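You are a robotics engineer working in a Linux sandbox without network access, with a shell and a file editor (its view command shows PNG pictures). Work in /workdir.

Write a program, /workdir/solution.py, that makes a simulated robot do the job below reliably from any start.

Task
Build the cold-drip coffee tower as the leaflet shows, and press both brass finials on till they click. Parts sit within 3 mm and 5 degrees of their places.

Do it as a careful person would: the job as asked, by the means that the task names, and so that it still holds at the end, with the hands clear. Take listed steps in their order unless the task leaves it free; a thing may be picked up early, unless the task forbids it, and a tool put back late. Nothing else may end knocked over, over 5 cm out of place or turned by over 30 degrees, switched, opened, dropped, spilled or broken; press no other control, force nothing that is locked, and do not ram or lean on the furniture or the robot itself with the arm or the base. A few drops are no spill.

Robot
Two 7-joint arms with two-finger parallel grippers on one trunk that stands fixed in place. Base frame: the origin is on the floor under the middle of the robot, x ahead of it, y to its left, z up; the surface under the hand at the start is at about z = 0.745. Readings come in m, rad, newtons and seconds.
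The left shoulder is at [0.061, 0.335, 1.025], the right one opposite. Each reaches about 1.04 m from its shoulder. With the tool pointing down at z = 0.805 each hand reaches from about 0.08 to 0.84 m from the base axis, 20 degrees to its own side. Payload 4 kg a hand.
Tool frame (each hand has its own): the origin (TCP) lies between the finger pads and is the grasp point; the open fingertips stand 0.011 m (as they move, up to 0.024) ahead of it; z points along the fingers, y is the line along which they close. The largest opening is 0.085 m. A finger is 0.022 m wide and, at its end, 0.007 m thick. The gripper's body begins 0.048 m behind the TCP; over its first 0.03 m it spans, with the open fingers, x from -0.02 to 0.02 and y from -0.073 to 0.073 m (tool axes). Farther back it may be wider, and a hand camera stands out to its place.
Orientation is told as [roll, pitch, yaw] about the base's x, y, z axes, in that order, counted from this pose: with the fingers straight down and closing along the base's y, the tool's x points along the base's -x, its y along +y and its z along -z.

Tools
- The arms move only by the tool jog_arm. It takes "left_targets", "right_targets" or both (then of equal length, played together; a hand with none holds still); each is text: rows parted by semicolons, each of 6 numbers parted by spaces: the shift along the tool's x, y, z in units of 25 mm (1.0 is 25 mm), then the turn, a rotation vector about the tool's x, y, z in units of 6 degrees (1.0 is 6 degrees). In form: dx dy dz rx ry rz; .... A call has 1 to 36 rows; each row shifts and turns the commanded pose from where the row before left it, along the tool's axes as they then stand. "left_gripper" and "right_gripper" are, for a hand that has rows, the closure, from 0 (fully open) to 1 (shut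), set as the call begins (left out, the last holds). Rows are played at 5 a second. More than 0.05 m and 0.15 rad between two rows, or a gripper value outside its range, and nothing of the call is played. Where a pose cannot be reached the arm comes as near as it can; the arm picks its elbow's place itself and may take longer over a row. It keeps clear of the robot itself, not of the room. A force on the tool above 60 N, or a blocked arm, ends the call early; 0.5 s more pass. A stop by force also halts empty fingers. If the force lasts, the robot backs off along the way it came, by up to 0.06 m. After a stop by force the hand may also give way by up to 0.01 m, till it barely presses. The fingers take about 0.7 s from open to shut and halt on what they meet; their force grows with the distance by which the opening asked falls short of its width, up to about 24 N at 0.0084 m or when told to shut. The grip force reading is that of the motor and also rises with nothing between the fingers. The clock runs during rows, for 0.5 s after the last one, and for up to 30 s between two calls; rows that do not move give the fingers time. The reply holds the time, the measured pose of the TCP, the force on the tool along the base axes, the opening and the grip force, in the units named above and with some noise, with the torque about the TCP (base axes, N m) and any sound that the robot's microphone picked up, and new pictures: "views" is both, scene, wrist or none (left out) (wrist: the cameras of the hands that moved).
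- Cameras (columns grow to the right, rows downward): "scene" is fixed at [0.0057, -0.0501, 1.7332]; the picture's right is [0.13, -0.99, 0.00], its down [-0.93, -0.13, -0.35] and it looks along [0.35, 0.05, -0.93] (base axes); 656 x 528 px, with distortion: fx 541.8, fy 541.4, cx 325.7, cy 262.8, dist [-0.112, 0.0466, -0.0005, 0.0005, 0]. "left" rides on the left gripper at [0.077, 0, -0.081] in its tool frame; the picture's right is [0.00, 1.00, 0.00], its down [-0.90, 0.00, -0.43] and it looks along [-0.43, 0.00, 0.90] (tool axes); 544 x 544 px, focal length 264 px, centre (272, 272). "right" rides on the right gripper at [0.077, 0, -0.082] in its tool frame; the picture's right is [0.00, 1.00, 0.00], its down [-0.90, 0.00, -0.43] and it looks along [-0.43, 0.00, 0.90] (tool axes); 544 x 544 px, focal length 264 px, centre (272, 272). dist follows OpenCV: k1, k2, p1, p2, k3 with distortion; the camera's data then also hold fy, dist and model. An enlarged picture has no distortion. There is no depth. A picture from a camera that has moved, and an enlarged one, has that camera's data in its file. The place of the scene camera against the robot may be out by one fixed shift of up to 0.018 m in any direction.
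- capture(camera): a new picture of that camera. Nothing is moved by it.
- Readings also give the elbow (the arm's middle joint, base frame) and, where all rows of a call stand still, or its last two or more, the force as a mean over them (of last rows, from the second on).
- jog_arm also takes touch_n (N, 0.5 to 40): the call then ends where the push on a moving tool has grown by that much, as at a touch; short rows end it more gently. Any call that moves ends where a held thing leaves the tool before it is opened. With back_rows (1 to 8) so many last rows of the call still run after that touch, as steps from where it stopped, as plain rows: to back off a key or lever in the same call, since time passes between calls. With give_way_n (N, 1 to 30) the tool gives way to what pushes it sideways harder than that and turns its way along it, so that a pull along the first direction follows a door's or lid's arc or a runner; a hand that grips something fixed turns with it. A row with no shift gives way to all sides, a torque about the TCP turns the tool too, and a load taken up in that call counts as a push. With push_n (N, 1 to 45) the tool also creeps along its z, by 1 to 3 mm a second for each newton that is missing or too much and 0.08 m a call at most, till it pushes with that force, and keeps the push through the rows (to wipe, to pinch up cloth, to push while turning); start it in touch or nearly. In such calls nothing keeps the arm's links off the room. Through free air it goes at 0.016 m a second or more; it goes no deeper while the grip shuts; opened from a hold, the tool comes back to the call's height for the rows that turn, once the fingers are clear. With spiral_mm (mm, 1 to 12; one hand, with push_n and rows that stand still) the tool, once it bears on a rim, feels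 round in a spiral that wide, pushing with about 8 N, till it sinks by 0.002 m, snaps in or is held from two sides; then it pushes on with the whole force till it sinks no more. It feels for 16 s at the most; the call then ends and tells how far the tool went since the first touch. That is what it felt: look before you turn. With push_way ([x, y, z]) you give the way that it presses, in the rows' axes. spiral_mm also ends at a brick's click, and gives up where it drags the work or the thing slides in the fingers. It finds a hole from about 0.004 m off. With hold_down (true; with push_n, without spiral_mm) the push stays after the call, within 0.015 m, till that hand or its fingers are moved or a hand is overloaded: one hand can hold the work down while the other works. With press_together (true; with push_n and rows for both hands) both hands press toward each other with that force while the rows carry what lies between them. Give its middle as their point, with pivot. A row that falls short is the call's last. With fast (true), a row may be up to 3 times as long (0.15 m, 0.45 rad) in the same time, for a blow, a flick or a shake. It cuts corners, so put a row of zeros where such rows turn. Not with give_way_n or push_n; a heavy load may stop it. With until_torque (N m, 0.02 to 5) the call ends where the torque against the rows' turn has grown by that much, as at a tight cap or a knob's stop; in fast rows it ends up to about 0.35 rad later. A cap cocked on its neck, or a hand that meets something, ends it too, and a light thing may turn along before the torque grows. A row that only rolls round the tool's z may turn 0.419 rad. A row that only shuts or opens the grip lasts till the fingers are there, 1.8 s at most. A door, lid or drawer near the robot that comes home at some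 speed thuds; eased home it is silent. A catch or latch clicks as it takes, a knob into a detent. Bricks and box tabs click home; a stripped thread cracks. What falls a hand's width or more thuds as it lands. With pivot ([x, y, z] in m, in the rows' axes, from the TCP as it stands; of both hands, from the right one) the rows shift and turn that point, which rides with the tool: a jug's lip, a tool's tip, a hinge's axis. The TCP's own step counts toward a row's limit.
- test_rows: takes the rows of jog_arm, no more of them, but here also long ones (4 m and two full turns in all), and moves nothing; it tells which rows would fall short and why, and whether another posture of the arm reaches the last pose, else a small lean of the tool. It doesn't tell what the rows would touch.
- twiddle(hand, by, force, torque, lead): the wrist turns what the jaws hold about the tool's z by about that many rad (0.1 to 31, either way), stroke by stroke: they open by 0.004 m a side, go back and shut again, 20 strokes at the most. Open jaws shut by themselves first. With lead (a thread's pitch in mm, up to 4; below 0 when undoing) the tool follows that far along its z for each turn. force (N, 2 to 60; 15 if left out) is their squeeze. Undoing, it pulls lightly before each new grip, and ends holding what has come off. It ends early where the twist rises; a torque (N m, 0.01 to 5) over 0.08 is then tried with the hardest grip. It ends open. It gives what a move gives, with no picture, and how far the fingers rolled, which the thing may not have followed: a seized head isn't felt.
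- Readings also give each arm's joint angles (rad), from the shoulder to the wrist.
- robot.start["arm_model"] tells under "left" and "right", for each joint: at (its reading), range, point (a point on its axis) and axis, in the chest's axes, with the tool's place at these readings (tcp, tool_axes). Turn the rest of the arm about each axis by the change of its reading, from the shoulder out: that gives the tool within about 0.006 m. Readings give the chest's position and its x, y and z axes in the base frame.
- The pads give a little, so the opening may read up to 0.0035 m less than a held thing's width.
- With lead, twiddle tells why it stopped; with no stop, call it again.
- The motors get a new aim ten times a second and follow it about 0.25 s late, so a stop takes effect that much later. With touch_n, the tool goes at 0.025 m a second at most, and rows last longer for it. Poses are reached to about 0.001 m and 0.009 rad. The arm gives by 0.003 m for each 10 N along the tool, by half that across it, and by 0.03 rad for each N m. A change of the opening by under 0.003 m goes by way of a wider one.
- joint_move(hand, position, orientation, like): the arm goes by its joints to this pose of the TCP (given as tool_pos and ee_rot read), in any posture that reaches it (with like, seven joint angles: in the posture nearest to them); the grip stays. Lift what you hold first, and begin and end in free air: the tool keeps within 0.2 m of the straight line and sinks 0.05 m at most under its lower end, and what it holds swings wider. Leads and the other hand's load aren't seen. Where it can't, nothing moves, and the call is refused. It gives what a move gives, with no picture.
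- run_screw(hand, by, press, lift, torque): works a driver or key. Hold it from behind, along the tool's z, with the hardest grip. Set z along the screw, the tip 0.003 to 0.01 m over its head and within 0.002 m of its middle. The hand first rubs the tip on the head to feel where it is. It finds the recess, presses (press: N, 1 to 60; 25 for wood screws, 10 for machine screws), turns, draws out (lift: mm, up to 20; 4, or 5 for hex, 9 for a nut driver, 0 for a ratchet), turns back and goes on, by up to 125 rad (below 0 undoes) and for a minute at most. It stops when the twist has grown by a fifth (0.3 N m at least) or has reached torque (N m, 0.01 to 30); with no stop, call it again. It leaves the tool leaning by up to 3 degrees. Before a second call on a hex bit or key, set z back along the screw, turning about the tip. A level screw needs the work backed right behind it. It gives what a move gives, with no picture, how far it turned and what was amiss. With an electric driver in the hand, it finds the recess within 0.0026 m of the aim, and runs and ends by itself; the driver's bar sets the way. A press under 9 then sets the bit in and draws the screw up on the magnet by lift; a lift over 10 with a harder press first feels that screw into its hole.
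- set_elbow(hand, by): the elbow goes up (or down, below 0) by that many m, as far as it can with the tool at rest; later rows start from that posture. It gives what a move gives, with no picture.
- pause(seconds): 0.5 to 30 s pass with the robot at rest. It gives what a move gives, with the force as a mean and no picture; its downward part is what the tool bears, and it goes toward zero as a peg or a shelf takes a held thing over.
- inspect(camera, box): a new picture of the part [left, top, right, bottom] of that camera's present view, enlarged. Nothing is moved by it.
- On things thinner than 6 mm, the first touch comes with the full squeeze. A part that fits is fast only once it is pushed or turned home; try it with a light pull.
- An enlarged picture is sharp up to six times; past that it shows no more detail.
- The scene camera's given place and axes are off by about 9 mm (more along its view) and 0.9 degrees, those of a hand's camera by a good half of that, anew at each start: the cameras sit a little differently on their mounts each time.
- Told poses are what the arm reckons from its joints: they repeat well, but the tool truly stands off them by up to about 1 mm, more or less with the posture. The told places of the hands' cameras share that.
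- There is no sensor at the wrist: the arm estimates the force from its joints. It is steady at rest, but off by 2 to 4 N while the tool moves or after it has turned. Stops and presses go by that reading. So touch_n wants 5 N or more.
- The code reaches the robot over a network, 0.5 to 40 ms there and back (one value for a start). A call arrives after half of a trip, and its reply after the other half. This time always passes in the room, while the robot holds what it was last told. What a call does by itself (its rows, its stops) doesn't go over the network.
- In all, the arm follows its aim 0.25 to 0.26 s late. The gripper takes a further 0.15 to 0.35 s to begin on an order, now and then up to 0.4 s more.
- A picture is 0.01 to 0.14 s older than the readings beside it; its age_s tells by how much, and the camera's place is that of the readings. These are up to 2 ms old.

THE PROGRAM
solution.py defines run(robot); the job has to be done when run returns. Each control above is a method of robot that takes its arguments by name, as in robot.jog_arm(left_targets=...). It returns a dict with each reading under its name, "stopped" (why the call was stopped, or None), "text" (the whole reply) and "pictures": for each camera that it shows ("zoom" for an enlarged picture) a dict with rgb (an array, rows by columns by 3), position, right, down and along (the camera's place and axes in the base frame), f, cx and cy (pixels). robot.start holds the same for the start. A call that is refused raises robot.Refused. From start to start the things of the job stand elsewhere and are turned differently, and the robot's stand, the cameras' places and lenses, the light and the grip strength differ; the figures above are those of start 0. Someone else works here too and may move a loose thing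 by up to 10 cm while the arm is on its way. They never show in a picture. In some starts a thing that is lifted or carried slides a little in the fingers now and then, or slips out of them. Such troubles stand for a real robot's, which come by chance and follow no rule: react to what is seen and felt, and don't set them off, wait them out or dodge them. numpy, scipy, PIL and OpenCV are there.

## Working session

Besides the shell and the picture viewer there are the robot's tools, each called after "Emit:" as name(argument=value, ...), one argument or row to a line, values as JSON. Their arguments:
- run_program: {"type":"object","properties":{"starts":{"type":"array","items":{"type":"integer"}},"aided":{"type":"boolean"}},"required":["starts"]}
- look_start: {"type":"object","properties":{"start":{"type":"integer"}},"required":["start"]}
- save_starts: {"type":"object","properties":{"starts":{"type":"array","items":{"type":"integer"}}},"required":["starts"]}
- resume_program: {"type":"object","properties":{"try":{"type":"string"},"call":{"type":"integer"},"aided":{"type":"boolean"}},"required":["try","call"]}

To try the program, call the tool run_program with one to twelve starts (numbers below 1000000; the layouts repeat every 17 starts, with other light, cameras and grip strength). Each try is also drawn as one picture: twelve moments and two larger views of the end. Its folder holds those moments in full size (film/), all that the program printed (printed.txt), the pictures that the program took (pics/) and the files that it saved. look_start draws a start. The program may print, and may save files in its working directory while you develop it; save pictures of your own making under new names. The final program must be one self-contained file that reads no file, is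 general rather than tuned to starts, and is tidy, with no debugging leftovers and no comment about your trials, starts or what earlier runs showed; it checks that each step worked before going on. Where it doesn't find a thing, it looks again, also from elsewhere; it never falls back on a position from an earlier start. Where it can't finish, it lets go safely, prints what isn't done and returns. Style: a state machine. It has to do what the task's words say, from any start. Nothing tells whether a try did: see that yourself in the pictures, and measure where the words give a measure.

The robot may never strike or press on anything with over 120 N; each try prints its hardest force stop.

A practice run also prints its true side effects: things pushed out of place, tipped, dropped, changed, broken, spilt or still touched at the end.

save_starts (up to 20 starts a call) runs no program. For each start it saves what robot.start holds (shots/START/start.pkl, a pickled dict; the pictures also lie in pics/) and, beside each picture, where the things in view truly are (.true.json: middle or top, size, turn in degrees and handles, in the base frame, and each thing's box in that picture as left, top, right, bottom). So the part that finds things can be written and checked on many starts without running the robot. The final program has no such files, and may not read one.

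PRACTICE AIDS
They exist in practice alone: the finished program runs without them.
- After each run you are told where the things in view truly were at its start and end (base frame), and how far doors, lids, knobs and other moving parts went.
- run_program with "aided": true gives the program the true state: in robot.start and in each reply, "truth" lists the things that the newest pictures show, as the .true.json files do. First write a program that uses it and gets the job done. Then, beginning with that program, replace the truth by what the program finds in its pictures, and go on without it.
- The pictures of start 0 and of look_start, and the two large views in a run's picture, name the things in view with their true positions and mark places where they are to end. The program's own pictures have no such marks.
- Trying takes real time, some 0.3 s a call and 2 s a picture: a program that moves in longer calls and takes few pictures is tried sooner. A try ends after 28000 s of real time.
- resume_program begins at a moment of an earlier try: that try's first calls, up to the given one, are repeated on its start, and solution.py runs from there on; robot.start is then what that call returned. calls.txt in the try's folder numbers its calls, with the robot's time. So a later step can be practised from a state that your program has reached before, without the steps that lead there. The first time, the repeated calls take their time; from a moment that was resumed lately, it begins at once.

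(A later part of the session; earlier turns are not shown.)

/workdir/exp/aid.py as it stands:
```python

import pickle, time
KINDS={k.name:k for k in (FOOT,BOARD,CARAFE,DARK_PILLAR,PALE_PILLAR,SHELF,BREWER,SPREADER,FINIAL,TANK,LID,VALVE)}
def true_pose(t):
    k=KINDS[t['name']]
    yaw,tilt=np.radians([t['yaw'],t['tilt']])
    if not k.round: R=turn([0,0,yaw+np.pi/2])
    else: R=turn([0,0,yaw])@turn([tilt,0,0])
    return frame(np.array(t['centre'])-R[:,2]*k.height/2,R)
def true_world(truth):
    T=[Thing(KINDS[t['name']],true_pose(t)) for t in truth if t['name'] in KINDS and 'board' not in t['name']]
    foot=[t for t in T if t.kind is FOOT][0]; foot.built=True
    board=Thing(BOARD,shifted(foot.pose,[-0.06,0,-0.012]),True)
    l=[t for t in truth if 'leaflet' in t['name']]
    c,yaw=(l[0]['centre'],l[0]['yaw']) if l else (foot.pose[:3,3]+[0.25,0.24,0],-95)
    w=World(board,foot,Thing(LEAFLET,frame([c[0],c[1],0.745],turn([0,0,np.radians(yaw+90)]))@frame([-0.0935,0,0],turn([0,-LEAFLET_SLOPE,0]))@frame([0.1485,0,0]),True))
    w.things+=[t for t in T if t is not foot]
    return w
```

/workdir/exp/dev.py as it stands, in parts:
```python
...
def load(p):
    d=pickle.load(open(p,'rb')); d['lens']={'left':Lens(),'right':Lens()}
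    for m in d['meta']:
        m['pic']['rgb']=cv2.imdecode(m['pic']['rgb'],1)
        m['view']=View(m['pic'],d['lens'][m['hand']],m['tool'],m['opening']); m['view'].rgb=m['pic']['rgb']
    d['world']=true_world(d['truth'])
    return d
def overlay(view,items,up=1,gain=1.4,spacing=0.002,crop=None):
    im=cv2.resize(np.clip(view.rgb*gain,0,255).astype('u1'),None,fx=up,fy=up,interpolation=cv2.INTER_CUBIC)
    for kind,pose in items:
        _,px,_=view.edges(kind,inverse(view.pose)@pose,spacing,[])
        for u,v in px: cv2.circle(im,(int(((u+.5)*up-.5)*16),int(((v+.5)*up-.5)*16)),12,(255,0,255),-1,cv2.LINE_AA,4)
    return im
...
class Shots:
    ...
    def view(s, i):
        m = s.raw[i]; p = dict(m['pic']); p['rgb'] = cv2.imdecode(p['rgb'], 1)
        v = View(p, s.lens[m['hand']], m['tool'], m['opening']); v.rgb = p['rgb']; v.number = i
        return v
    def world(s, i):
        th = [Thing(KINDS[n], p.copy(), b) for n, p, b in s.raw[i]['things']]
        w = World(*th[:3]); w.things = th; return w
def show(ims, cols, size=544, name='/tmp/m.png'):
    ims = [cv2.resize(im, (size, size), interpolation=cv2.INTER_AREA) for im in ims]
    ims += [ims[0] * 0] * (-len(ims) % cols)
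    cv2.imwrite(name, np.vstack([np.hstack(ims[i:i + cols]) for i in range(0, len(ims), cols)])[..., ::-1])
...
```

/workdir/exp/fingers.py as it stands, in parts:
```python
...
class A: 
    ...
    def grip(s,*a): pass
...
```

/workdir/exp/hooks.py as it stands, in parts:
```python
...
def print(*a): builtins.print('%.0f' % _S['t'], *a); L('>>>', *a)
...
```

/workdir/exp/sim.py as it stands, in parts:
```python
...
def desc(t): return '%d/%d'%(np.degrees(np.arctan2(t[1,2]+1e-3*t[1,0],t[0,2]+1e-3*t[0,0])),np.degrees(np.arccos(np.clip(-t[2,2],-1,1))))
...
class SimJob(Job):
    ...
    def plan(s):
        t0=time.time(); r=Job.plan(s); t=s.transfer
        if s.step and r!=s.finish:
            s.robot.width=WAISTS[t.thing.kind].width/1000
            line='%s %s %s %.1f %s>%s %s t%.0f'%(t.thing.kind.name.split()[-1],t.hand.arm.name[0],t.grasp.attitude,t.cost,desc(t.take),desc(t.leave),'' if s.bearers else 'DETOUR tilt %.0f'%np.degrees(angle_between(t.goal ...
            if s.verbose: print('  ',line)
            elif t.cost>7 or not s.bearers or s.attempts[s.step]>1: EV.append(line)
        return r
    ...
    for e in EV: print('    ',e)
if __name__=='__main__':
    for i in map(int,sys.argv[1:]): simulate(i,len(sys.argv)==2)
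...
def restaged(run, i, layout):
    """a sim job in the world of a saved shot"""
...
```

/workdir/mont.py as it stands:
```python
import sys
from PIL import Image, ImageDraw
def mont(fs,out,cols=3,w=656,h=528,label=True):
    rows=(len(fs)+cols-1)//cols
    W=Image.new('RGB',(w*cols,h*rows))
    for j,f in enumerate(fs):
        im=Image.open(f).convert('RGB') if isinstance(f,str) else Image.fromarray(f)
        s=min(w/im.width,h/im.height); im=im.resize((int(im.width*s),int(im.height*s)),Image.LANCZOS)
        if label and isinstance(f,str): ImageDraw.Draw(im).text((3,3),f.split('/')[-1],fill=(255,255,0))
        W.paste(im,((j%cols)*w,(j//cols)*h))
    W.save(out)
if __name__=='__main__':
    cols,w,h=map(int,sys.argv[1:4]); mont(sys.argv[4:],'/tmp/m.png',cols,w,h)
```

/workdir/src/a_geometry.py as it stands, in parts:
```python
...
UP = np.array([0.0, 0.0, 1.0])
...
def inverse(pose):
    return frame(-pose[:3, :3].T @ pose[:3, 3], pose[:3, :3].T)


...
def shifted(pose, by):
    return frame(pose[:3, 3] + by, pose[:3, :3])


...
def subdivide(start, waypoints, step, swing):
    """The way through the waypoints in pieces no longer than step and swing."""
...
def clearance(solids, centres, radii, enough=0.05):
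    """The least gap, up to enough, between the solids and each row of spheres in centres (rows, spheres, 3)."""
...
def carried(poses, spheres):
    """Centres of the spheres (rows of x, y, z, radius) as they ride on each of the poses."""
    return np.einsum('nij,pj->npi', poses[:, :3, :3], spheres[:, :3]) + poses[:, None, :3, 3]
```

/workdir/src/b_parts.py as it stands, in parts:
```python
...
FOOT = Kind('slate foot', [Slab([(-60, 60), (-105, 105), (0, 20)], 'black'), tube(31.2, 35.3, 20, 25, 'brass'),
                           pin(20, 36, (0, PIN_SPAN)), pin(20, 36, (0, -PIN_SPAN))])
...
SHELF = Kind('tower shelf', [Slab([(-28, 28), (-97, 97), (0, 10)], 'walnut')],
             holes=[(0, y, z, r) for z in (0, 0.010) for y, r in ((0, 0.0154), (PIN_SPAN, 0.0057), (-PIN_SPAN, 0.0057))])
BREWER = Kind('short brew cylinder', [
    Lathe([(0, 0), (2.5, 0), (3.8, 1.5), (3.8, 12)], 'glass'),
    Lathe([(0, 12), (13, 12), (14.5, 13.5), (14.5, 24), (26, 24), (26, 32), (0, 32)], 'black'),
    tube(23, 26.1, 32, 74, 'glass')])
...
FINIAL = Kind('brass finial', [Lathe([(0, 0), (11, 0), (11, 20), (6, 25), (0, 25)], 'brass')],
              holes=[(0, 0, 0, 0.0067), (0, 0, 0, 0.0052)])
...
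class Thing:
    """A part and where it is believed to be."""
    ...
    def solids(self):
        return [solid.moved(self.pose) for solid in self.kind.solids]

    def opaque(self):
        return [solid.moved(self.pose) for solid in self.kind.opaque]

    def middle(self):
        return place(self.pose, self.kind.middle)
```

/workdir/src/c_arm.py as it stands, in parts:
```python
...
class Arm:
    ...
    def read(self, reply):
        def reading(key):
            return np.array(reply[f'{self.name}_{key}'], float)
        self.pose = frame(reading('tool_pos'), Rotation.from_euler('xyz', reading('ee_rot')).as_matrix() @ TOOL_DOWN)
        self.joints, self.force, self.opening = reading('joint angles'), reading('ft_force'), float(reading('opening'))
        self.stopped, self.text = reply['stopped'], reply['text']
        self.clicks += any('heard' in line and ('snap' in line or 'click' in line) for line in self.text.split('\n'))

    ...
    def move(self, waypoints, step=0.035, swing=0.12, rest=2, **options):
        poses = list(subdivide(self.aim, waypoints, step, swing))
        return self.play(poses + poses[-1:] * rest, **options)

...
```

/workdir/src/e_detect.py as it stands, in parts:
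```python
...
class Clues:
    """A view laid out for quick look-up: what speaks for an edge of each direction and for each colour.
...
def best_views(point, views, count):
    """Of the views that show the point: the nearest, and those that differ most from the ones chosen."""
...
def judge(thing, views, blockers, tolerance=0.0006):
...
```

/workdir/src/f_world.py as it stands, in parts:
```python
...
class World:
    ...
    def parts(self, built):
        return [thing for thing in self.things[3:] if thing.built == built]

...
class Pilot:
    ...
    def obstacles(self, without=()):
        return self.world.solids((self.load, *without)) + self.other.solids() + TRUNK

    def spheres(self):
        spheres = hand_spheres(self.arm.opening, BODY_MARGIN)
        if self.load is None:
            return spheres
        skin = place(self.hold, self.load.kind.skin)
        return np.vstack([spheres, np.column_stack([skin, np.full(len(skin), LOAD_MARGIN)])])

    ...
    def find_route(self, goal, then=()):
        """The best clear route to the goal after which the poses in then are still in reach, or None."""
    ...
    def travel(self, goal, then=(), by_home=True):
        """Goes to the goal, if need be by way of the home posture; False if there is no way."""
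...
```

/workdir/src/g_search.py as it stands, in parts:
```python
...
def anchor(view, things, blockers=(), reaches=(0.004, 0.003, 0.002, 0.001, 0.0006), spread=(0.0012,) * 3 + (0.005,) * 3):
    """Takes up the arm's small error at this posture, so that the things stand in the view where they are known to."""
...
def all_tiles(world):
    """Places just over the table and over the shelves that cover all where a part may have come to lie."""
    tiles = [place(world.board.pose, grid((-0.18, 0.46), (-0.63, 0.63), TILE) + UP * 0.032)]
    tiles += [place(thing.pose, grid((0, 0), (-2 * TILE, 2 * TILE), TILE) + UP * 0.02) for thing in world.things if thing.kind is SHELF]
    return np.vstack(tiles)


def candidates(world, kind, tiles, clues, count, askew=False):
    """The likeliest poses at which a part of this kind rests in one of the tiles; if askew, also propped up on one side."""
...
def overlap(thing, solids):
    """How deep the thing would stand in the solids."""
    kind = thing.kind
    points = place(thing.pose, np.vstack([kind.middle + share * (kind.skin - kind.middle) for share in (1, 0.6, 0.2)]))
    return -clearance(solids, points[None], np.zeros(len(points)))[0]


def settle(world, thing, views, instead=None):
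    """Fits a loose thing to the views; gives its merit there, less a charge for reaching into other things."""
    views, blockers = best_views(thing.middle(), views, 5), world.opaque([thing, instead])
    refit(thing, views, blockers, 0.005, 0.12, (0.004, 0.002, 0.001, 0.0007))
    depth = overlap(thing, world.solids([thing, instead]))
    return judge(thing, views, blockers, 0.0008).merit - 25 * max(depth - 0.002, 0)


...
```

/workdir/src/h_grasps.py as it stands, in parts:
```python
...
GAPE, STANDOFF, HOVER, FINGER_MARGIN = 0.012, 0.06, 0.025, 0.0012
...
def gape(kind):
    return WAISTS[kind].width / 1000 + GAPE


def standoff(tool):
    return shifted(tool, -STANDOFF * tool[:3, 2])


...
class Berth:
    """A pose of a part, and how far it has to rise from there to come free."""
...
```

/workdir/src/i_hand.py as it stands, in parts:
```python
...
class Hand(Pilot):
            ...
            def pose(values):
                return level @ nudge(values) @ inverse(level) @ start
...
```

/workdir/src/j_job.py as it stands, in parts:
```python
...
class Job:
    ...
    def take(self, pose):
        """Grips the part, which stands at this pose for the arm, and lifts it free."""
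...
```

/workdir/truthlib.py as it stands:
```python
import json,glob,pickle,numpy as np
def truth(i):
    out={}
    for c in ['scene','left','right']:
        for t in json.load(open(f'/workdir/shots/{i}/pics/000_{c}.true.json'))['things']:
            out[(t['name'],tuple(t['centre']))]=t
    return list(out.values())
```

View /tmp/m.png

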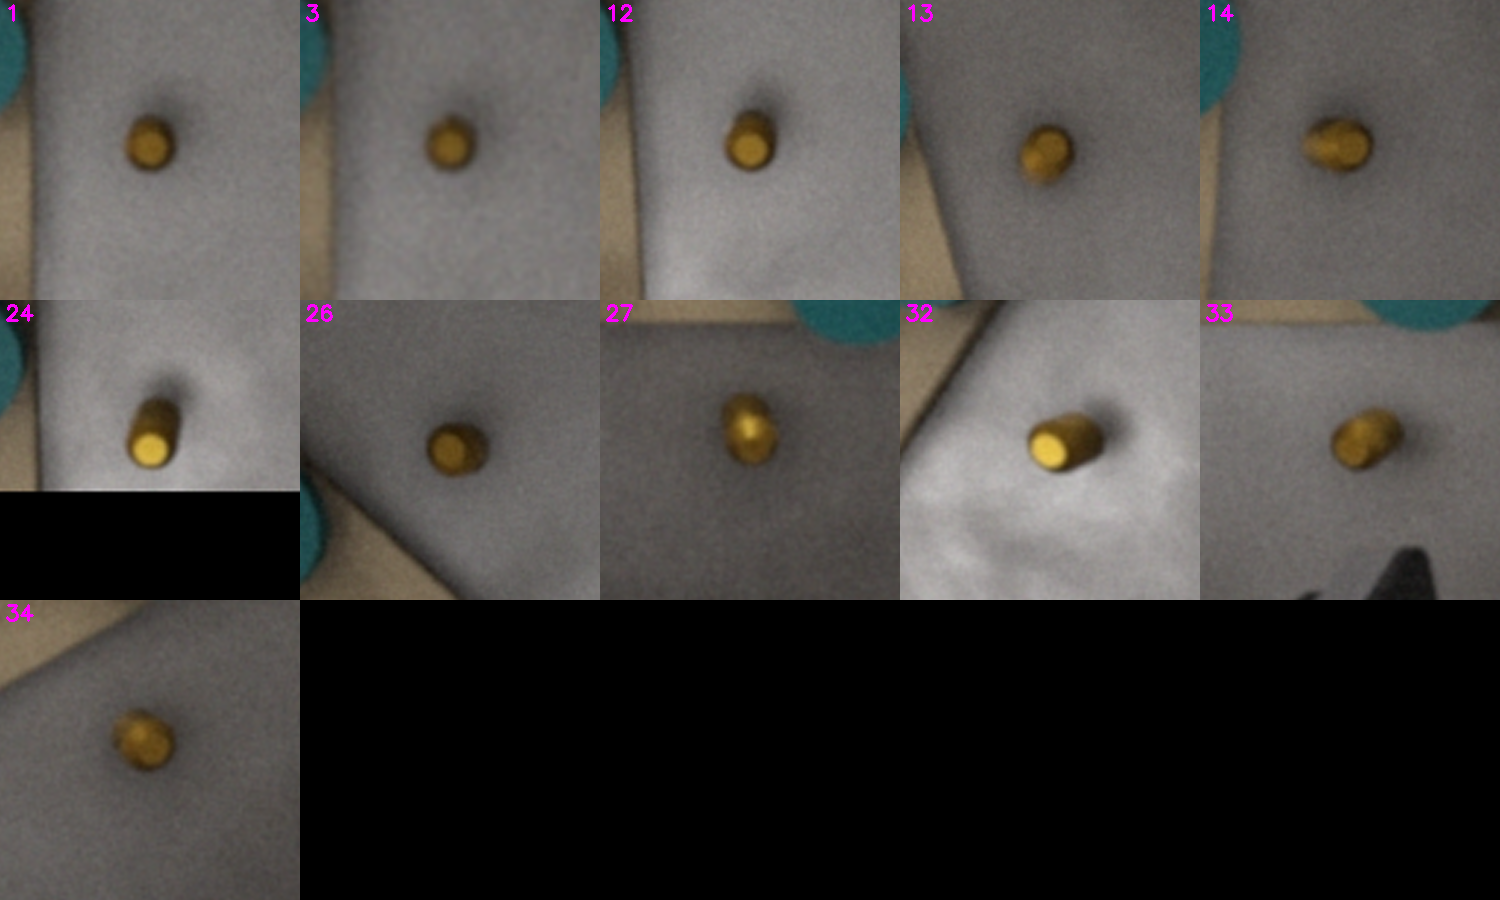

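```bash
cd /workdir && cat > /tmp/a.py <<'E'
exec(open('/workdir/exp/dev.py').read())
S=Shots('022_start29')
print([(i,m['state'],m['hand'],round(m['t']),round(m['pic']['f'])) for i,m in enumerate(S.raw[:38])])
W=S.world(20)
print([(t.kind.name,t.middle()) for t in W.things])
views=[S.view(i) for i in (2,3,4,5,6,7,12,13,14,15)]
for v in views: anchor(v,[W.foot,W.board],W.opaque([W.foot,W.board])); print(v.number,v.noise)
clues={v:Clues(v,0.004,W.things) for v in views}
for t in candidates(W,FINIAL,all_tiles(W),clues,8):
    m0=t.middle(); r=settle(W,t,views); vs=best_views(t.middle(),views,5)
    print(m0*1000,t.middle()*1000,round(np.degrees(np.arccos(t.pose[2,2]))),'%.2f'%r,judge(t,vs,W.opaque(),0.0008),[v.number for v in vs])
E
OMP_NUM_THREADS=1 python3 /tmp/a.py
```

```text
[(0, 'orient', 'left', 23, 363), (1, 'orient', 'right', 28, 365), (2, 'orient', 'left', 32, 264), (3, 'orient', 'right', 32, 264), (4, 'orient', 'left', 38, 404), (5, 'orient', 'left', 40, 420), (6, 'orient', 'left', 43, 415), (7, 'orient', 'left', 46, 420), (8, 'orient', 'left', 49, 584), (9, 'orient', 'left', 51, 553), (10, 'orient', 'left', 53, 476), (11, 'orient', 'left', 63, 492), (12, 'orient', 'right', 72, 390), (13, 'orient', 'right', 74, 406), (14, 'orient', 'right', 76, 399), (15, 'orient', 'right', 78, 406), (16, 'orient', 'right', 83, 561), (17, 'orient', 'right', 85, 528), (18, 'orient', 'right', 87, 455), (19, 'orient', 'right', 92, 460), (20, 'survey', 'left', 143, 384), (21, 'survey', 'left', 146, 384), (22, 'survey', 'left', 151, 322), (23, 'survey', 'left', 158, 322), (24, 'survey', 'right', 165, 370), (25, 'survey', 'right', 169, 372), (26, 'survey', 'right', 174, 310), (27, 'survey', 'right', 181, 310), (28, 'survey', 'left', 218, 288), (29, 'survey', 'left', 221, 312), (30, 'survey',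 'left', 224, 288), (31, 'survey', 'left', 228, 347), (32, 'survey', 'right', 239, 276), (33, 'survey', 'right', 243, 291), (34, 'survey', 'right', 246, 274), (35, 'survey', 'right', 250, 334), (36, 'overlook', 'left', 290, 287), (37, 'overlook', 'left', 290, 506)]
[('parts board', array([0.44, 0.08, 0.8 ])), ('slate foot', array([0.5 , 0.08, 0.78])), ('leaflet', array([0.73, 0.34, 0.88])), ('long dark pillar', array([0.54, 0.24, 0.83])), ('long dark pillar', array([0.54, 0.3 , 0.83])), ('short pale pillar', array([ 0.54, -0.08,  0.82])), ('short pale pillar', array([ 0.54, -0.14,  0.82])), ('tower shelf', array([0.33, 0.2 , 0.77])), ('tower shelf', array([ 0.34, -0.05,  0.77])), ('drip valve rod', array([ 0.34, -0.22,  0.82])), ('carafe', array([0.42, 0.46, 0.8 ])), ('short brew cylinder', array([0.34, 0.39, 0.79])), ('drip spreader', array([0.56, 0.36, 0.77])), ('brass finial', array([ 0.59, -0.3 ,  0.76])), ('tall water tank', array([ 0.63, -0.08,  0.8 ])), ('tank lid', array([ 0.45, -0.24,  0.77]))]
2 0.007884979248046875
3 0.011571242474019527
4 0.0043118782341480255
5 0.005195693578571081
6 0.004812123253941536
7 0.007878439500927925
12 0.009288901463150978
13 0.009415948763489723
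14 0.009191802702844143
15 0.010117320343852043
[ 412.3  -326.23  757.26] [ 409.63 -325.19  752.98] 10 -0.11 Verdict(edges=np.float64(0.4164486342024448), colours=np.float64(0.6469971727436591), length=np.float64(0.15575), exposure=0.8862019914638888) [13, 12, 14, 3]
[ 412.3  -326.23  755.76] [ 412.16 -330.01  749.92] 86 -0.29 Verdict(edges=np.float64(0.3330032617203889), colours=np.float64(0.49189218909202265), length=np.float64(0.18175), exposure=0.9380645161278218) [13, 12, 14, 3]
[ 412.17 -320.23  757.26] [ 410.37 -321.45  764.62] 177 -0.21 Verdict(edges=np.float64(0.3432985527921627), colours=np.float64(0.4148493858706268), length=np.float64(0.27025), exposure=0.9310938845814547) [13, 12, 14, 3]
[ 412.17 -320.23  755.76] [ 413.32 -318.44  757.56] 73 -0.16 Verdict(edges=np.float64(0.34074242425970086), colours=np.float64(0.4965848390568478), length=np.float64(0.1695), exposure=0.9999999999985251) [13, 12, 14, 3]
[679.98 424.54 755.76] [684.1  431.96 757.37] 90 -0.33 Verdict(edges=np.float64(0.4507299676343857), colours=np.float64(0.024383334651742777), length=np.float64(0.12475), exposure=0.5302869287985863) [4, 6, 5, 2]
[542.36 298.15 767.76] [540.99 294.42 761.26] 93 -0.56 Verdict(edges=np.float64(0.3884179845683786), colours=np.float64(0.04180921328354534), length=np.float64(0.0836), exposure=0.42959917780017515) [7, 4, 15, 5, 6]
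[350.11 387.51 767.76] [349.97 390.81 768.92] 89 -0.37 Verdict(edges=np.float64(0.5279621571404479), colours=np.float64(0.05206611689731644), length=np.float64(0.06620000000000001), exposure=0.34194214875997736) [5, 7, 4, 6, 2]
[650.75 160.41 755.76] [650.05 163.65 757.69] 74 -0.50 Verdict(edges=np.float64(0.3405271175169326), colours=np.float64(0.03140809768946074), length=np.float64(0.059199999999999996), exposure=0.33751425313530503) [6, 15, 5, 7, 3]
```

```bash
cd /workdir && cat > /tmp/b.py <<'E'
import sys; sys.argv=['x']
src=open('/workdir/exp/sim.py').read().replace("if __name__=='__main__':","if 0:")
exec(src)
j,S=restaged('022_start32',84,15)
j.plan(); t=j.transfer; h=t.hand
print(t.thing.kind.name,h.arm.name,t.grasp.attitude,desc(t.take))
h.arm.grip(gape(FINIAL)); print(h.travel(standoff(t.take),[t.take]))
j.take(t.thing.pose)
print('lifted',h.arm.aim[:3,3])
goal=shifted(t.leave, UP * (t.goal.depth + HOVER))
r=h.find_route(goal,[t.leave]); print([p[:3,3] for p in r])
way=subdivide(h.arm.aim,r,0.003,0.02); sp=h.spheres(); so=h.obstacles()
for name,s in (('ends',sp[sp[:,3]==0]),('body',sp[sp[:,3]>0.0081]),('load',sp[sp[:,3]==0.008])):
    print(name,clearance(so,carried(way,s),s[:,3],0.04)[:25]*1000)
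E
OMP_NUM_THREADS=1 python3 /tmp/b.py
```

```text
brass finial right (22.5, False) 104/22
True
lifted [ 0.4  -0.41  0.83]
[array([ 0.4 , -0.41,  1.09]), array([ 0.55, -0.18,  1.16]), array([ 0.55, -0.15,  1.09])]
ends [ 3.79  3.79  3.79  3.79  3.79  3.79  3.79  3.79  3.79  3.79  3.79  3.79  3.79  3.79  3.79  4.26  6.23  8.8  11.57 14.14 16.35 18.77 19.39 20.36 21.69]
body [ 7.67  7.87  8.5   9.51 10.85 12.48 14.33 16.38 18.58 20.9  23.32 25.82 28.38 30.   31.53 33.2  35.01 36.92 38.94 40.   40.   40.   40.   40.   40.  ]
load [-4.16 -4.16 -4.16 -4.16 -4.16 -4.16 -4.16 -4.16 -4.16 -4.16 -4.16 -4.16 -4.16 -4.16 -4.16 -4.16 -4.16 -4.16 -4.16 -3.72 -1.79  0.76  3.53  6.39  9.29]
```

```bash
cd /workdir && cat > /tmp/b.py <<'E'
import sys; sys.argv=['x']
src=open('/workdir/exp/sim.py').read().replace("if __name__=='__main__':","if 0:")
exec(src)
j,S=restaged('022_start32',84,15)
j.plan(); t=j.transfer; h=t.hand
h.arm.grip(gape(FINIAL)); print(h.travel(standoff(t.take),[t.take]))
real=S.raw[84]['tool']; print((standoff(t.take)-real)[:3,3]*1000)
a0=(h.arm.aim.copy(),j.robot.q['right'].copy())
for d in ((0,0,0),(0,.001,0),(0,0.002,0),(0,0.003,0),(0,0.004,0)):
  h.arm.move([standoff(t.take)]); h.load=None
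  take=shifted(t.take,d); h.arm.move([take]); h.arm.grip(0); h.load=t.thing; h.hold=inverse(t.take)@t.thing.pose
  h.arm.move([shifted(take,UP*0.04)])
  goal=shifted(t.leave, UP * (t.goal.depth + HOVER))
  r=h.find_route(goal,[t.leave]); print(d,[p[:3,3] for p in r])
  way=subdivide(h.arm.aim,r,0.004,0.02); sp=h.spheres(); so=h.obstacles()
  for name,s in (('ends',sp[sp[:,3]==0]),('body',sp[sp[:,3]>0.0081]),('load',sp[sp[:,3]==0.008])):
    print('   ',name,(clearance(so,carried(way,s),s[:,3],0.04)[:25]*1000).round(0))
E
OMP_NUM_THREADS=1 python3 /tmp/b.py
```

```text
True
[ 2.21  0.92 -0.31]
(0, 0, 0) [array([ 0.4 , -0.41,  1.09]), array([ 0.55, -0.18,  1.16]), array([ 0.55, -0.15,  1.09])]
    ends [ 4.  4.  4.  4.  4.  4.  4.  4.  4.  4.  4.  4.  7. 10. 14. 17. 19. 20. 22. 24. 27. 30. 33. 37. 40.]
    body [ 8.  8.  9. 11. 14. 16. 19. 22. 26. 29. 31. 33. 36. 38. 40. 40. 40. 40. 40. 40. 40. 40. 40. 40. 40.]
    load [-4. -4. -4. -4. -4. -4. -4. -4. -4. -4. -4. -4. -4. -4. -4. -1.  2.  6. 10. 13. 14. 16. 18. 20. 23.]
(0, 0.001, 0) [array([ 0.4 , -0.41,  1.09]), array([ 0.55, -0.18,  1.16]), array([ 0.55, -0.15,  1.09])]
    ends [ 3.  3.  3.  3.  3.  3.  3.  3.  3.  3.  3.  3.  6. 10. 13. 16. 18. 20. 21. 24. 27. 30. 33. 36. 40.]
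    body [ 7.  8.  9. 11. 13. 16. 19. 22. 25. 28. 30. 32. 35. 38. 40. 40. 40. 40. 40. 40. 40. 40. 40. 40. 40.]
    load [-5. -5. -5. -5. -5. -5. -5. -5. -5. -5. -5. -5. -5. -5. -5. -2.  2.  6. 10. 12. 13. 15. 17. 20. 23.]
(0, 0.002, 0) [array([ 0.55, -0.15,  1.09])]
    ends [-1. -3. -3. -3. -3. -3. -3. -3. -3. -1. -2. -2. -3. -3. -1. -2. -1.  1.  2.  5.  8. 10. 12. 15. 18.]
    body [ 5.  2.  0. -1. -0.  1.  3.  2.  0. -1. -1. -0.  2.  2.  3.  4.  6.  8. 11. 13. 16. 19. 22. 25. 28.]
    load [ -9.  -8. -11.  -9.  -8. -11.  -9.  -7.  -5.  -4.  -3.  -4.  -2.  -1.   1.   2.   4.   5.   7.   8.  10.  11.  13.  15.  17.]
(0, 0.003, 0) [array([ 0.55, -0.15,  1.09])]
    ends [-2. -2. -2. -2. -2. -2. -2. -2. -2. -2. -2. -3. -3. -2. -2. -2. -0.  1.  3.  6.  8. 10. 13. 16. 19.]
    body [ 4.  1. -1. -1. -1.  1.  2.  1. -1. -2. -2. -0.  1.  2.  3.  4.  6.  8. 11. 14. 16. 19. 22. 25. 28.]
    load [ -9.  -9. -10.  -9.  -9. -10.  -8.  -7.  -5.  -4.  -4.  -4.  -2.  -1.   1.   2.   4.   5.   7.   8.  10.  12.  13.  16.  18.]
(0, 0.004, 0) [array([ 0.55, -0.15,  1.09])]
    ends [-3. -3. -3. -2. -3. -3. -3. -3. -2. -3. -3. -3. -3. -2. -2. -2. -0.  1.  3.  6.  8. 10. 13. 16. 19.]
    body [ 3.  0. -1. -2. -1.  0.  2.  0. -2. -3. -2. -1.  1.  1.  2.  4.  6.  8. 11. 14. 16. 19. 22. 25. 29.]
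    load [ -9. -10.  -9.  -9. -10.  -9.  -7.  -7.  -5.  -4.  -4.  -4.  -2.  -1.   1.   2.   4.   5.   7.   8.  10.  12.  13.  16.  18.]
```

```bash
cd /workdir && cat > /tmp/a.py <<'E'
exec(open('/workdir/exp/dev.py').read())
import collections
for run in sys.argv[1:]:
    S=Shots(run); out=[]
    for i,m in enumerate(S.raw[:130]):
        if m['state']!='seat' or S.raw[i-1]['state']=='seat': continue
        W=S.world(i); v=S.view(i); load=W.things[m['load']]; load.pose=m['tool']@m['hold']
        goal=Berth(*m['goal']); th=Thing(load.kind,goal.pose)
        bearers=[t for t in [W.foot]+W.parts(True) if overlap(th,t.solids())>-0.002]
        a=anchor(v,[W.foot,W.board]+W.parts(True),load.opaque())
        b=anchor(v,bearers,W.opaque(bearers),(0.0012,0.0008,0.0005,0.0003),(0.0006,0.0006,0.0004,1e-4,1e-4,1e-4)) if bearers else 0
        c=anchor(v,[W.foot,W.board],W.opaque([W.foot,W.board]),(0.0008,),(1e-5,)*6)
        out.append('%s %.0f/%.0f/%.0f'%(load.kind.name.split()[-1][:4],a*100,b*100,c*100))
    print(run,' '.join(out),flush=True)
E
(OMP_NUM_THREADS=1 python3 /tmp/a.py 022_start32 022_start29 022_start23 022_start43 022_start67 020_start18 020_start19 > /tmp/o1 &  OMP_NUM_THREADS=1 python3 /tmp/a.py 022_start64 021_start25 021_start27 021_start28 021_start81 020_start20 020_start22 > /tmp/o2; wait); cat /tmp/o1 /tmp/o2
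```

```text
022_start32 cara 54/51/62 pill 49/50/58 pill 60/65/71 shel 42/0/71 cyli 50/67/59 spre 61/67/65 pill 69/82/72 pill 66/79/61 shel 61/0/61 fini 59/79/64 fini 41/32/50 fini 44/52/40 fini 43/38/43
022_start29 cara 53/60/62 pill 61/60/69 pill 63/81/79 shel 60/0/63 cyli 65/80/64 spre 57/65/57 pill 45/0/56 pill 54/65/65 shel 59/0/60 fini 54/50/57
022_start23 cara 50/50/62 pill 54/66/73 pill 61/65/71 shel 51/0/62 cyli 49/55/71 spre 61/65/65 pill 75/80/68 pill 67/79/60 shel 53/0/50 fini 63/78/66 fini 63/70/64 tank 57/85/57 lid 66/63/63
022_start43 cara 62/60/66 pill 52/51/65 pill 62/61/67 shel 60/0/60 cyli 71/56/78 spre 72/70/79 pill 71/82/75 pill 42/38/49 shel 57/0/57 fini 71/83/59 fini 69/77/0 tank 54/80/51 lid 58/58/52 rod 69/69/63
022_start67 cara 54/55/65 pill 63/63/70 pill 76/75/78 shel 56/0/65 cyli 51/72/67 spre 60/64/65 pill 73/65/84 pill 60/74/59 shel 60/0/60 fini 67/77/67 fini 72/77/0 tank 70/80/76 lid 69/66/69 rod 67/64/67
020_start18 cara 41/36/47 pill 58/48/57 pill 51/57/61 shel 42/0/51 cyli 44/44/52 cyli 48/39/46 cyli 44/40/46 spre 37/60/37 pill 74/0/84 pill 55/81/69
020_start19 cara 49/51/60 cara 54/55/65 pill 71/78/84 pill 59/67/69 shel 55/0/58 cyli 58/78/63 spre 62/68/62 pill 54/59/58 pill 59/75/55 shel 56/0/56 fini 64/77/62
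022_start64 cara 59/58/66 pill 55/60/72 pill 84/83/88 shel 69/0/69 cyli 61/69/60 spre 72/86/77 pill 74/77/82 pill 63/77/63 shel 55/0/55 fini 72/82/76 fini 0/0/0 fini 72/80/0 tank 71/84/73 lid 64/61/62 rod 70/71/64
021_start25 cara 66/56/69 pill 64/66/78 pill 72/66/75 shel 60/0/66 cyli 76/73/71 spre 62/75/76 pill 78/84/78 pill 73/63/70 shel 63/0/62 fini 63/76/52 fini 63/80/57 tank 62/71/61 lid 71/69/71 rod 71/76/61
021_start27 cara 53/50/59 pill 57/54/62 pill 64/72/77 shel 46/0/57 cyli 61/50/71 spre 63/65/73 pill 57/0/79 pill 55/74/64 shel 60/0/60 fini 61/92/62 fini 66/84/62 tank 89/92/0 lid 61/61/59 rod 69/74/62
021_start28 cara 54/48/62 pill 55/57/65 pill 60/69/76 shel 64/0/64 cyli 56/63/60 spre 68/71/74 pill 78/78/85 pill 61/80/57 shel 58/0/58 fini 63/72/60 fini 62/67/50 tank 57/71/56 lid 55/57/56 rod 67/71/59
021_start81 cara 66/63/70 pill 58/56/70 pill 86/85/91 shel 66/0/71 cyli 51/71/58 spre 66/77/74 pill 71/77/76 pill 61/74/58 shel 52/0/51 fini 71/75/75 fini 0/0/0 fini 73/81/0 tank 61/60/62 lid 60/63/62 rod 70/76/64
020_start20 cara 56/52/63 pill 63/60/72 pill 59/71/73 shel 62/0/69 cyli 69/70/71 spre 58/60/61 pill 77/89/78 pill 78/84/83 shel 57/0/58 fini 73/72/71 fini 65/71/63 tank 66/91/65 lid 64/66/59 rod 73/75/66
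020_start22 cara 55/54/64 pill 53/56/68 pill 82/84/87 shel 55/0/61 cyli 63/68/59 spre 61/64/58 pill 71/75/75 pill 56/81/52 shel 55/0/55 fini 67/70/72 fini 65/80/64 tank 68/87/65 lid 63/61/60 rod 69/76/62
```

```bash
cd /workdir && cat > /tmp/a.py <<'E'
import pickle,glob,numpy as np
for f in sorted(glob.glob('/workdir/runs/0*/shots.pkl')):
    try: raw=pickle.load(open(f,'rb'))
    except Exception as e: continue
    last={}; out=[]
    for i,m in enumerate(raw):
        if 'things' not in m: break
        for t in m['truth']:
            n=t['name']
            if n in('long dark pillar','short pale pillar','tower shelf','brass finial'): continue
            c=np.array(t['centre'])
            if n in last:
                d=np.linalg.norm(c-last[n][0]); j=last[n][1]
                held=any(raw[k]['state'] in('seat','check') and raw[k]['things'] and raw[k]['target'] is not None and raw[k]['things'][raw[k]['target']][0]==n for k in range(j,i+1))
                if d>0.008 and not held: out.append('%s %.0fmm dz%.0f t%.0f-%.0f %s>%s'%(n.split()[-1],d*1000,(c-last[n][0])[2]*1000,raw[j]['t'],m['t'],raw[j]['state'],m['state']))
            last[n]=(c,i)
    print(f.split('/')[-2],out[:4])
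E
python3 /tmp/a.py
```

```text
012_start17 ['tank 98mm dz-29 t421-431 seat>overlook']
013_start17 []
013_start35 []
013_start5 []
013_start53 []
013_start71 []
014_start17 ['tank 66mm dz-29 t780-786 overlook>approach']
015_start21 []
015_start30 []
015_start31 []
016_start33 []
016_start47 []
016_start48 []
017_start24 []
017_start26 []
017_start50 ['spreader 93mm dz0 t467-501 approach>recover', 'tank 128mm dz-1 t1199-1268 approach>recover']
017_start64 ['cylinder 10mm dz0 t613-621 seat>seat', 'spreader 11mm dz0 t613-621 seat>seat']
020_start18 []
020_start19 []
020_start20 []
020_start22 []
021_start25 []
021_start27 ['tank 64mm dz0 t741-747 overlook>approach']
021_start28 []
021_start81 []
022_start23 ['spreader 18mm dz0 t566-594 approach>review']
022_start29 []
022_start32 ['carafe 20mm dz0 t813-829 approach>seat', 'cylinder 20mm dz0 t813-829 approach>seat', 'spreader 21mm dz0 t813-829 approach>seat', 'lid 21mm dz0 t813-829 approach>seat']
022_start43 ['cylinder 9mm dz1 t532-543 approach>seat', 'spreader 10mm dz1 t532-543 approach>seat', 'cylinder 9mm dz-1 t543-550 seat>seat', 'spreader 10mm dz-1 t543-550 seat>seat']
022_start64 []
022_start67 []
```

```bash
cd /workdir && awk '$1>=490 && $1<=600' runs/022_start43/log.txt | cut -c1-200; cat > /tmp/a.py <<'E'
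exec(open('/workdir/exp/dev.py').read())
S=Shots('022_start43')
ims=[]
for i,m in enumerate(S.raw):
    if 500<m['t']<570:
        print(i,m['state'],m['hand'],round(m['t']),[(t['name'][:9],np.round(np.array(t['centre'])*1000).astype(int).tolist(),t.get('tilt')) for t in m['truth'] if t['name'] in ('slate foot','short brew cylinder','short pale pillar','long dark pillar') or t['name']=='tower shelf' and t['centre'][2]>.8])
        if m['state'] in('seat','check') and m['t']>520:
            v=S.view(i);W=S.world(i)
            ims.append(overlay(v,[(t.kind,t.pose) for t in W.things if t.kind in (SHELF,BREWER,FOOT)],gain=1.2,spacing=0.004))
show(ims[:4],2,700)
E
OMP_NUM_THREADS=1 python3 /tmp/a.py
```

```text
  491   gauge #59 slid [ 0.9 -0.  -0.3] 0.2 deg drift [-0.9  0.2 -0.8] to go [  0.2   0.5 -40.2] err [0.1 0.4 2.9] tilt 0/0
  494   gauge #60 slid [-0.3  0.1 -0.2] 0.0 deg drift [-0.7  0.1 -1. ] to go [  0.    1.  -18.8] err [0.1 0.1 2.7] tilt 0/0
  500   down [0.1 0.1 1.3] F [ 0.5 -0.9  2.6] open 23.8 
  504   misfit short pale pillar [61] 0.31 [-0.7  1.   0.7] 0.3 err [ 0.4 -0.9 -0.1] tilt 0/0
  504 PLAN 7 short pale pillar [0.541, -0.236, 0.819] right (52.5, True) cost 2.4 105/52 75/52 bearers 1 cpu 12 call 268
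  527   identify #63 0.41 tilt 0
  527   confirm True [ 0.  -0.7  0. ] err [ 0.8 -1.2 -0.5] tilt 0/0
  532   identify #64 0.29 tilt 0
  532   confirm True [ 0.  -0.7  0. ] err [ 0.8 -1.3 -0.5] tilt 0/0
  543   gauge #65 slid [ -0.3  -2.2 -36.5] 3.8 deg drift [-1.8 -0.2  0.6] to go [ 2.5  0.7 -4.8] err [ 0.1 -2.2  1.8] tilt 4/4
  550   gauge #66 slid [-0.2 -0.6 -0.4] 0.9 deg drift [-0.1  1.6  1.1] to go [ -1.1  -2.3 -41.6] err [ 0.1 -2.7  1.4] tilt 1/1
  553   gauge #67 slid [-0.1  0.2 -0.1] 0.1 deg drift [0.4 1.7 1. ] to go [  0.2  -0.7 -19.9] err [-0.1 -2.9  0.8] tilt 0/0
  560   down [-0.1  0.2  1.8] F [-0.5  1.3  1.3] open 23.0 
  564   misfit short pale pillar [68] 0.57 [ 0.3 -1.2  1.7] 0.2 err [ 0.4 -0.9 -0.1] tilt 0/0
  564 PLAN 8 tower shelf [0.335, -0.202, 0.774] right (7.5, True) cost 3.0 -89/7 90/7 bearers 2 cpu 2 call 296
  583   identify #70 0.34 tilt 0
  583   confirm True [ 0.8 -0.8  0. ] err [ 0.4 -2.5 -0.5] tilt 0/0
  587   identify #71 0.32 tilt 0
  587   confirm True [ 0.8 -0.7  0. ] err [ 0.4 -2.4 -0.5] tilt 0/0
61 check right 504 [('long dark', [495, -150, 853], 0), ('short pal', [540, -235, 820], 0), ('tower she', [496, -75, 907], 0), ('long dark', [495, 0, 852], 0), ('short pal', [495, 0, 975], 0), ('short bre', [495, -76, 925], 0), ('slate foo', [495, -75, 775], 0)]
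62 overlook right 527 [('long dark', [495, -150, 853], 0), ('short pal', [540, -235, 820], 0), ('tower she', [496, -75, 907], 0), ('long dark', [495, 0, 852], 0), ('short pal', [495, 0, 975], 0), ('short bre', [495, -76, 925], 0), ('slate foo', [495, -75, 775], 0)]
63 overlook right 527 [('long dark', [495, -150, 853], 0), ('short pal', [540, -235, 820], 0), ('tower she', [496, -75, 907], 0), ('long dark', [495, 0, 852], 0), ('short pal', [495, 0, 975], 0), ('short bre', [495, -76, 925], 0), ('slate foo', [495, -75, 775], 0)]
64 approach right 532 [('long dark', [495, -150, 853], 0), ('short pal', [540, -235, 820], 0), ('tower she', [496, -75, 907], 0), ('long dark', [495, 0, 852], 0), ('short pal', [495, 0, 975], 0), ('short bre', [495, -76, 925], 0), ('slate foo', [495, -75, 775], 0)]
65 seat right 543 [('long dark', [496, -145, 853], 4), ('short pal', [494, -152, 977], 4), ('tower she', [497, -66, 908], 1), ('long dark', [496, 5, 853], 4), ('short pal', [497, 9, 976], 1), ('short bre', [497, -67, 926], 1), ('slate foo', [495, -75, 775], 0)]
66 seat right 550 [('long dark', [495, -150, 853], 0), ('short pal', [496, -148, 1014], 1), ('tower she', [495, -75, 907], 0), ('long dark', [495, 0, 852], 0), ('short pal', [495, 0, 975], 0), ('short bre', [495, -76, 925], 0), ('slate foo', [495, -75, 775], 0)]
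67 seat right 553 [('long dark', [495, -150, 853], 0), ('short pal', [495, -149, 993], 0), ('tower she', [495, -75, 907], 0), ('long dark', [495, 0, 852], 0), ('short pal', [495, 0, 975], 0), ('short bre', [495, -76, 925], 0), ('slate foo', [495, -75, 775], 0)]
68 check right 564 [('long dark', [495, -150, 852], 0), ('short pal', [495, -150, 975], 0), ('tower she', [495, -75, 907], 0), ('long dark', [495, 0, 852], 0), ('short pal', [495, 0, 975], 0), ('short bre', [495, -76, 925], 0), ('slate foo', [495, -75, 775], 0)]
```

View /tmp/m.png

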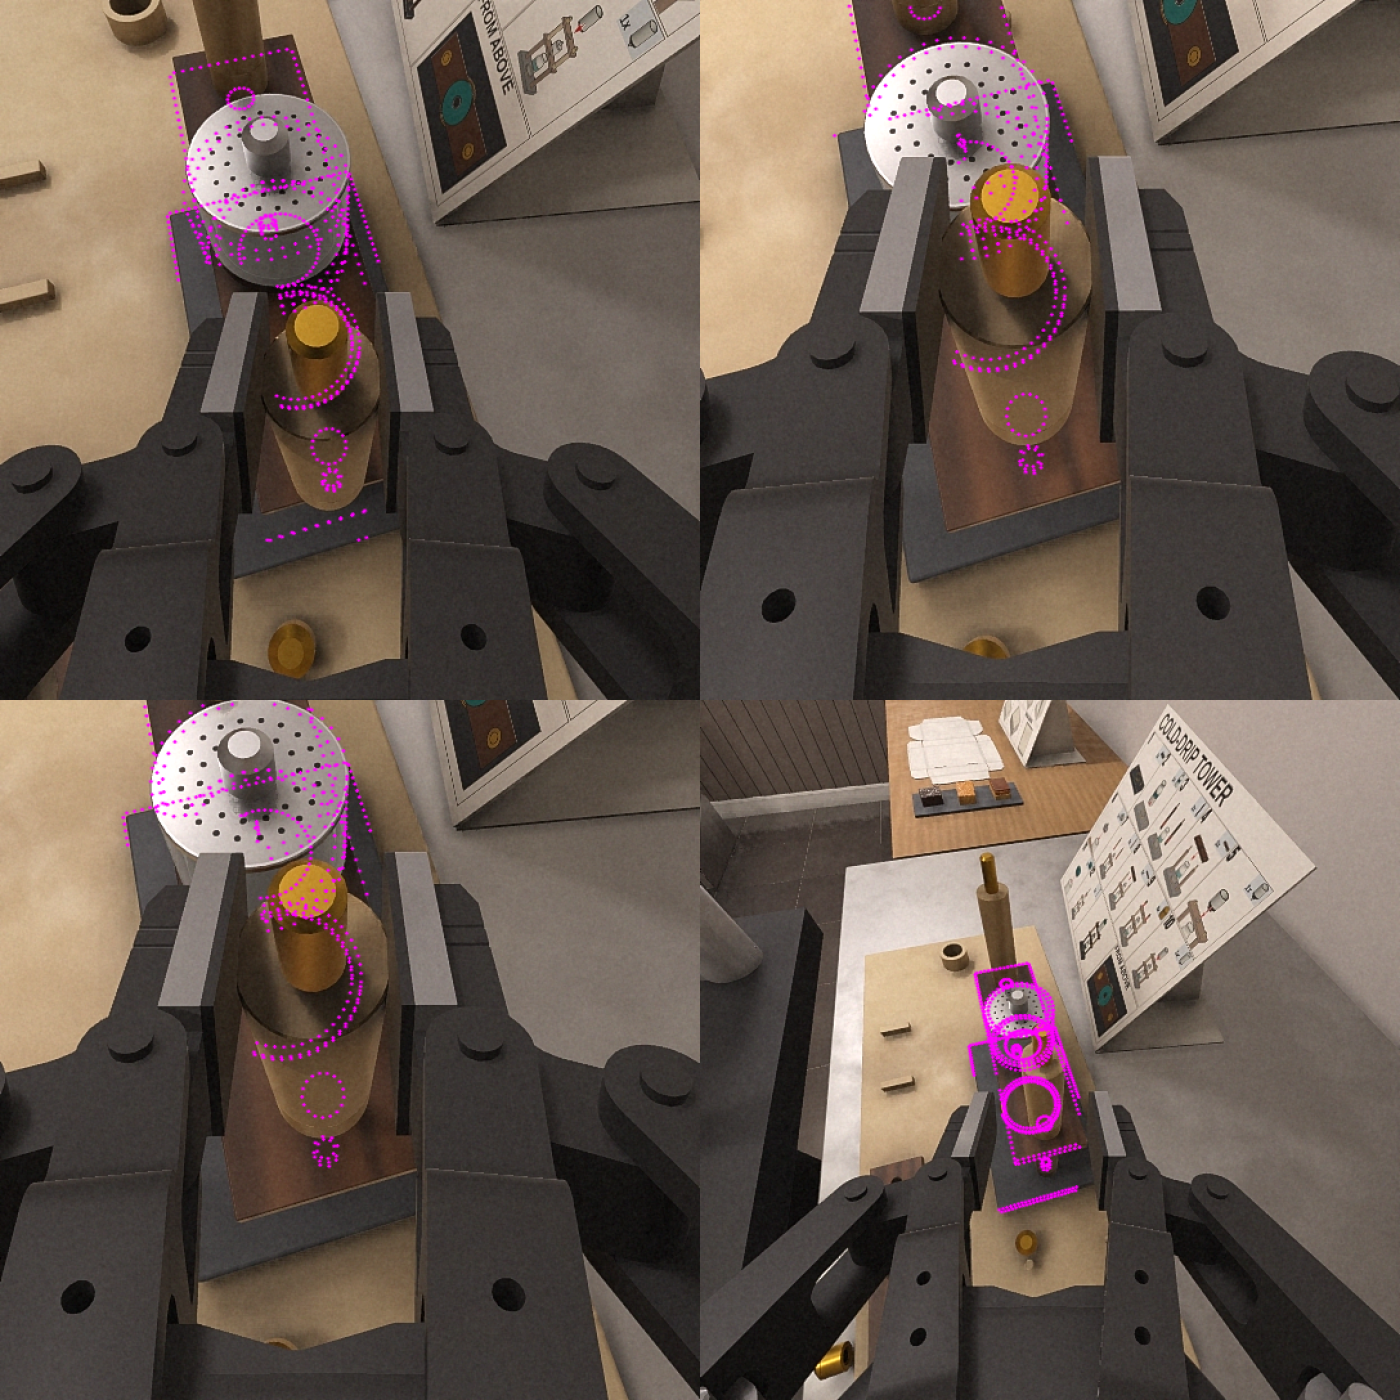

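```bash
cd /workdir && cat > exp/final_dev.py <<'E'
import pickle,glob,sys,numpy as np
H=dict(zip(['carafe','long dark pillar','tower shelf','short brew cylinder','drip spreader','short pale pillar','brass finial','tall water tank','tank lid','drip valve rod'],'ca dp sh br sp pp fi ta li ro'.split()))
for a in sys.argv[1:]:
  for f in sorted(glob.glob('/workdir/runs/%s*/shots.pkl'%a)):
    raw=pickle.load(open(f,'rb')); T=max((m['truth'] for m in raw[-4:]),key=len)
    foot=[t for t in T if t['name']=='slate foot']
    if not foot: continue
    c=np.array(foot[0]['centre']); yaw=np.radians(foot[0]['yaw']+90); R=np.array([[np.cos(yaw),-np.sin(yaw)],[np.sin(yaw),np.cos(yaw)]])
    out=[]
    for t in sorted(T,key=lambda t:t['centre'][2]):
        if t['name'] in H:
            d=(np.array(t['centre'])-c)[:2]@R*1000
            if 'pillar' in t['name'] or 'finial' in t['name']: d[1]-=75*np.sign(d[1])
            out.append('%s %+.0f%+.0f%s'%(H[t['name']],d[0],d[1],'/%d'%t['tilt'] if t['tilt'] else ''))
    print(f.split('/')[-2][4:],' '.join(out).replace('-0','.').replace('+0','.'))
E
python3 exp/final_dev.py 014 015_start21 016_start48 017_start50 017_start24 020 021 022_start23 022_start43 022_start6
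```

```text
start17 ca +1. dp .. dp .. sh .. br -1-1 sp -1-1 pp .. pp .. sh +1. fi .. fi .. ta +1. ro +1-1 li +2-1
start21 ca .. dp .. dp .. sh +1. br +1-1 sp +2-1 pp .. pp +1+1 sh +1. fi +1+1 fi .. ta +2+1 ro +2+1 li +2+1
start24 ca .+1 dp .. dp .. sh .. br +1-1 sp +1. pp .. pp .. sh .. fi .. fi .. ta +1+1 ro +1-1 li +1.
start18 ca -1-1 dp .. dp .. sh .. br +1+1 sp .. pp .. pp .. sh .. fi .. fi .. ta .. ro .+1 li .+1
start20 ca .. dp .. dp .. sh +1. br +1. sp +1-1 pp +1. pp .. sh +1. fi +1. fi .. ta +1+1 ro +1. li +1.
start22 ca +1. dp .. dp .. sh +1+1 br +1+1 sp +2+1 pp +1. pp .. sh .+1 fi +1. fi .. ta +1+2 ro +1. li +1+1
start25 ca .. dp .. dp .. sh +1+1 br .+1 sp .+2 pp +1. pp .. sh +1. fi +1. fi .. ta +1. ro +1-1 li +1.
start27 ca .. dp .. dp .. sh .. br -1. sp -1-1 pp .+1 pp .. sh .. fi .+1 fi .. ta .. ro -1-1 li -1-1
start28 ca +1. dp .. dp .. sh .. br -1. sp .. pp .. pp .. sh .+1 fi .. fi .. ta .+2 ro -1+1 li .+1
start81 ca .. dp .+1 dp .. sh .. br .. sp .. pp .+1 pp .. sh .. fi .+1 fi .. ta +1-1 ro +1-2 li +1-1
start23 ca +1. dp .. dp .. sh .. br +1. sp +1-1 pp .+1 pp .. sh .+1 fi .+1 fi .. ta +1+2 ro +1+3 li +1+2
start43 ca +1+1 dp .. dp .. sh .. br .-1 sp .-2 pp .. pp .-1 sh .-1 fi .. fi .-1 ta .-1 ro .-2 li .-1
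start64 ca +1. dp .. dp .. sh +1. br +1+1 sp +1+1 pp .+1 pp +1. sh +1+1 fi .+1 fi +1. ta +1+1 ro .+2 li +1+2
start67 ca .+1 dp .. dp .. sh .. br +1-1 sp +1-1 pp .. pp .. sh +1. fi .. fi .. ta +1. ro +2+1 li +1.
```

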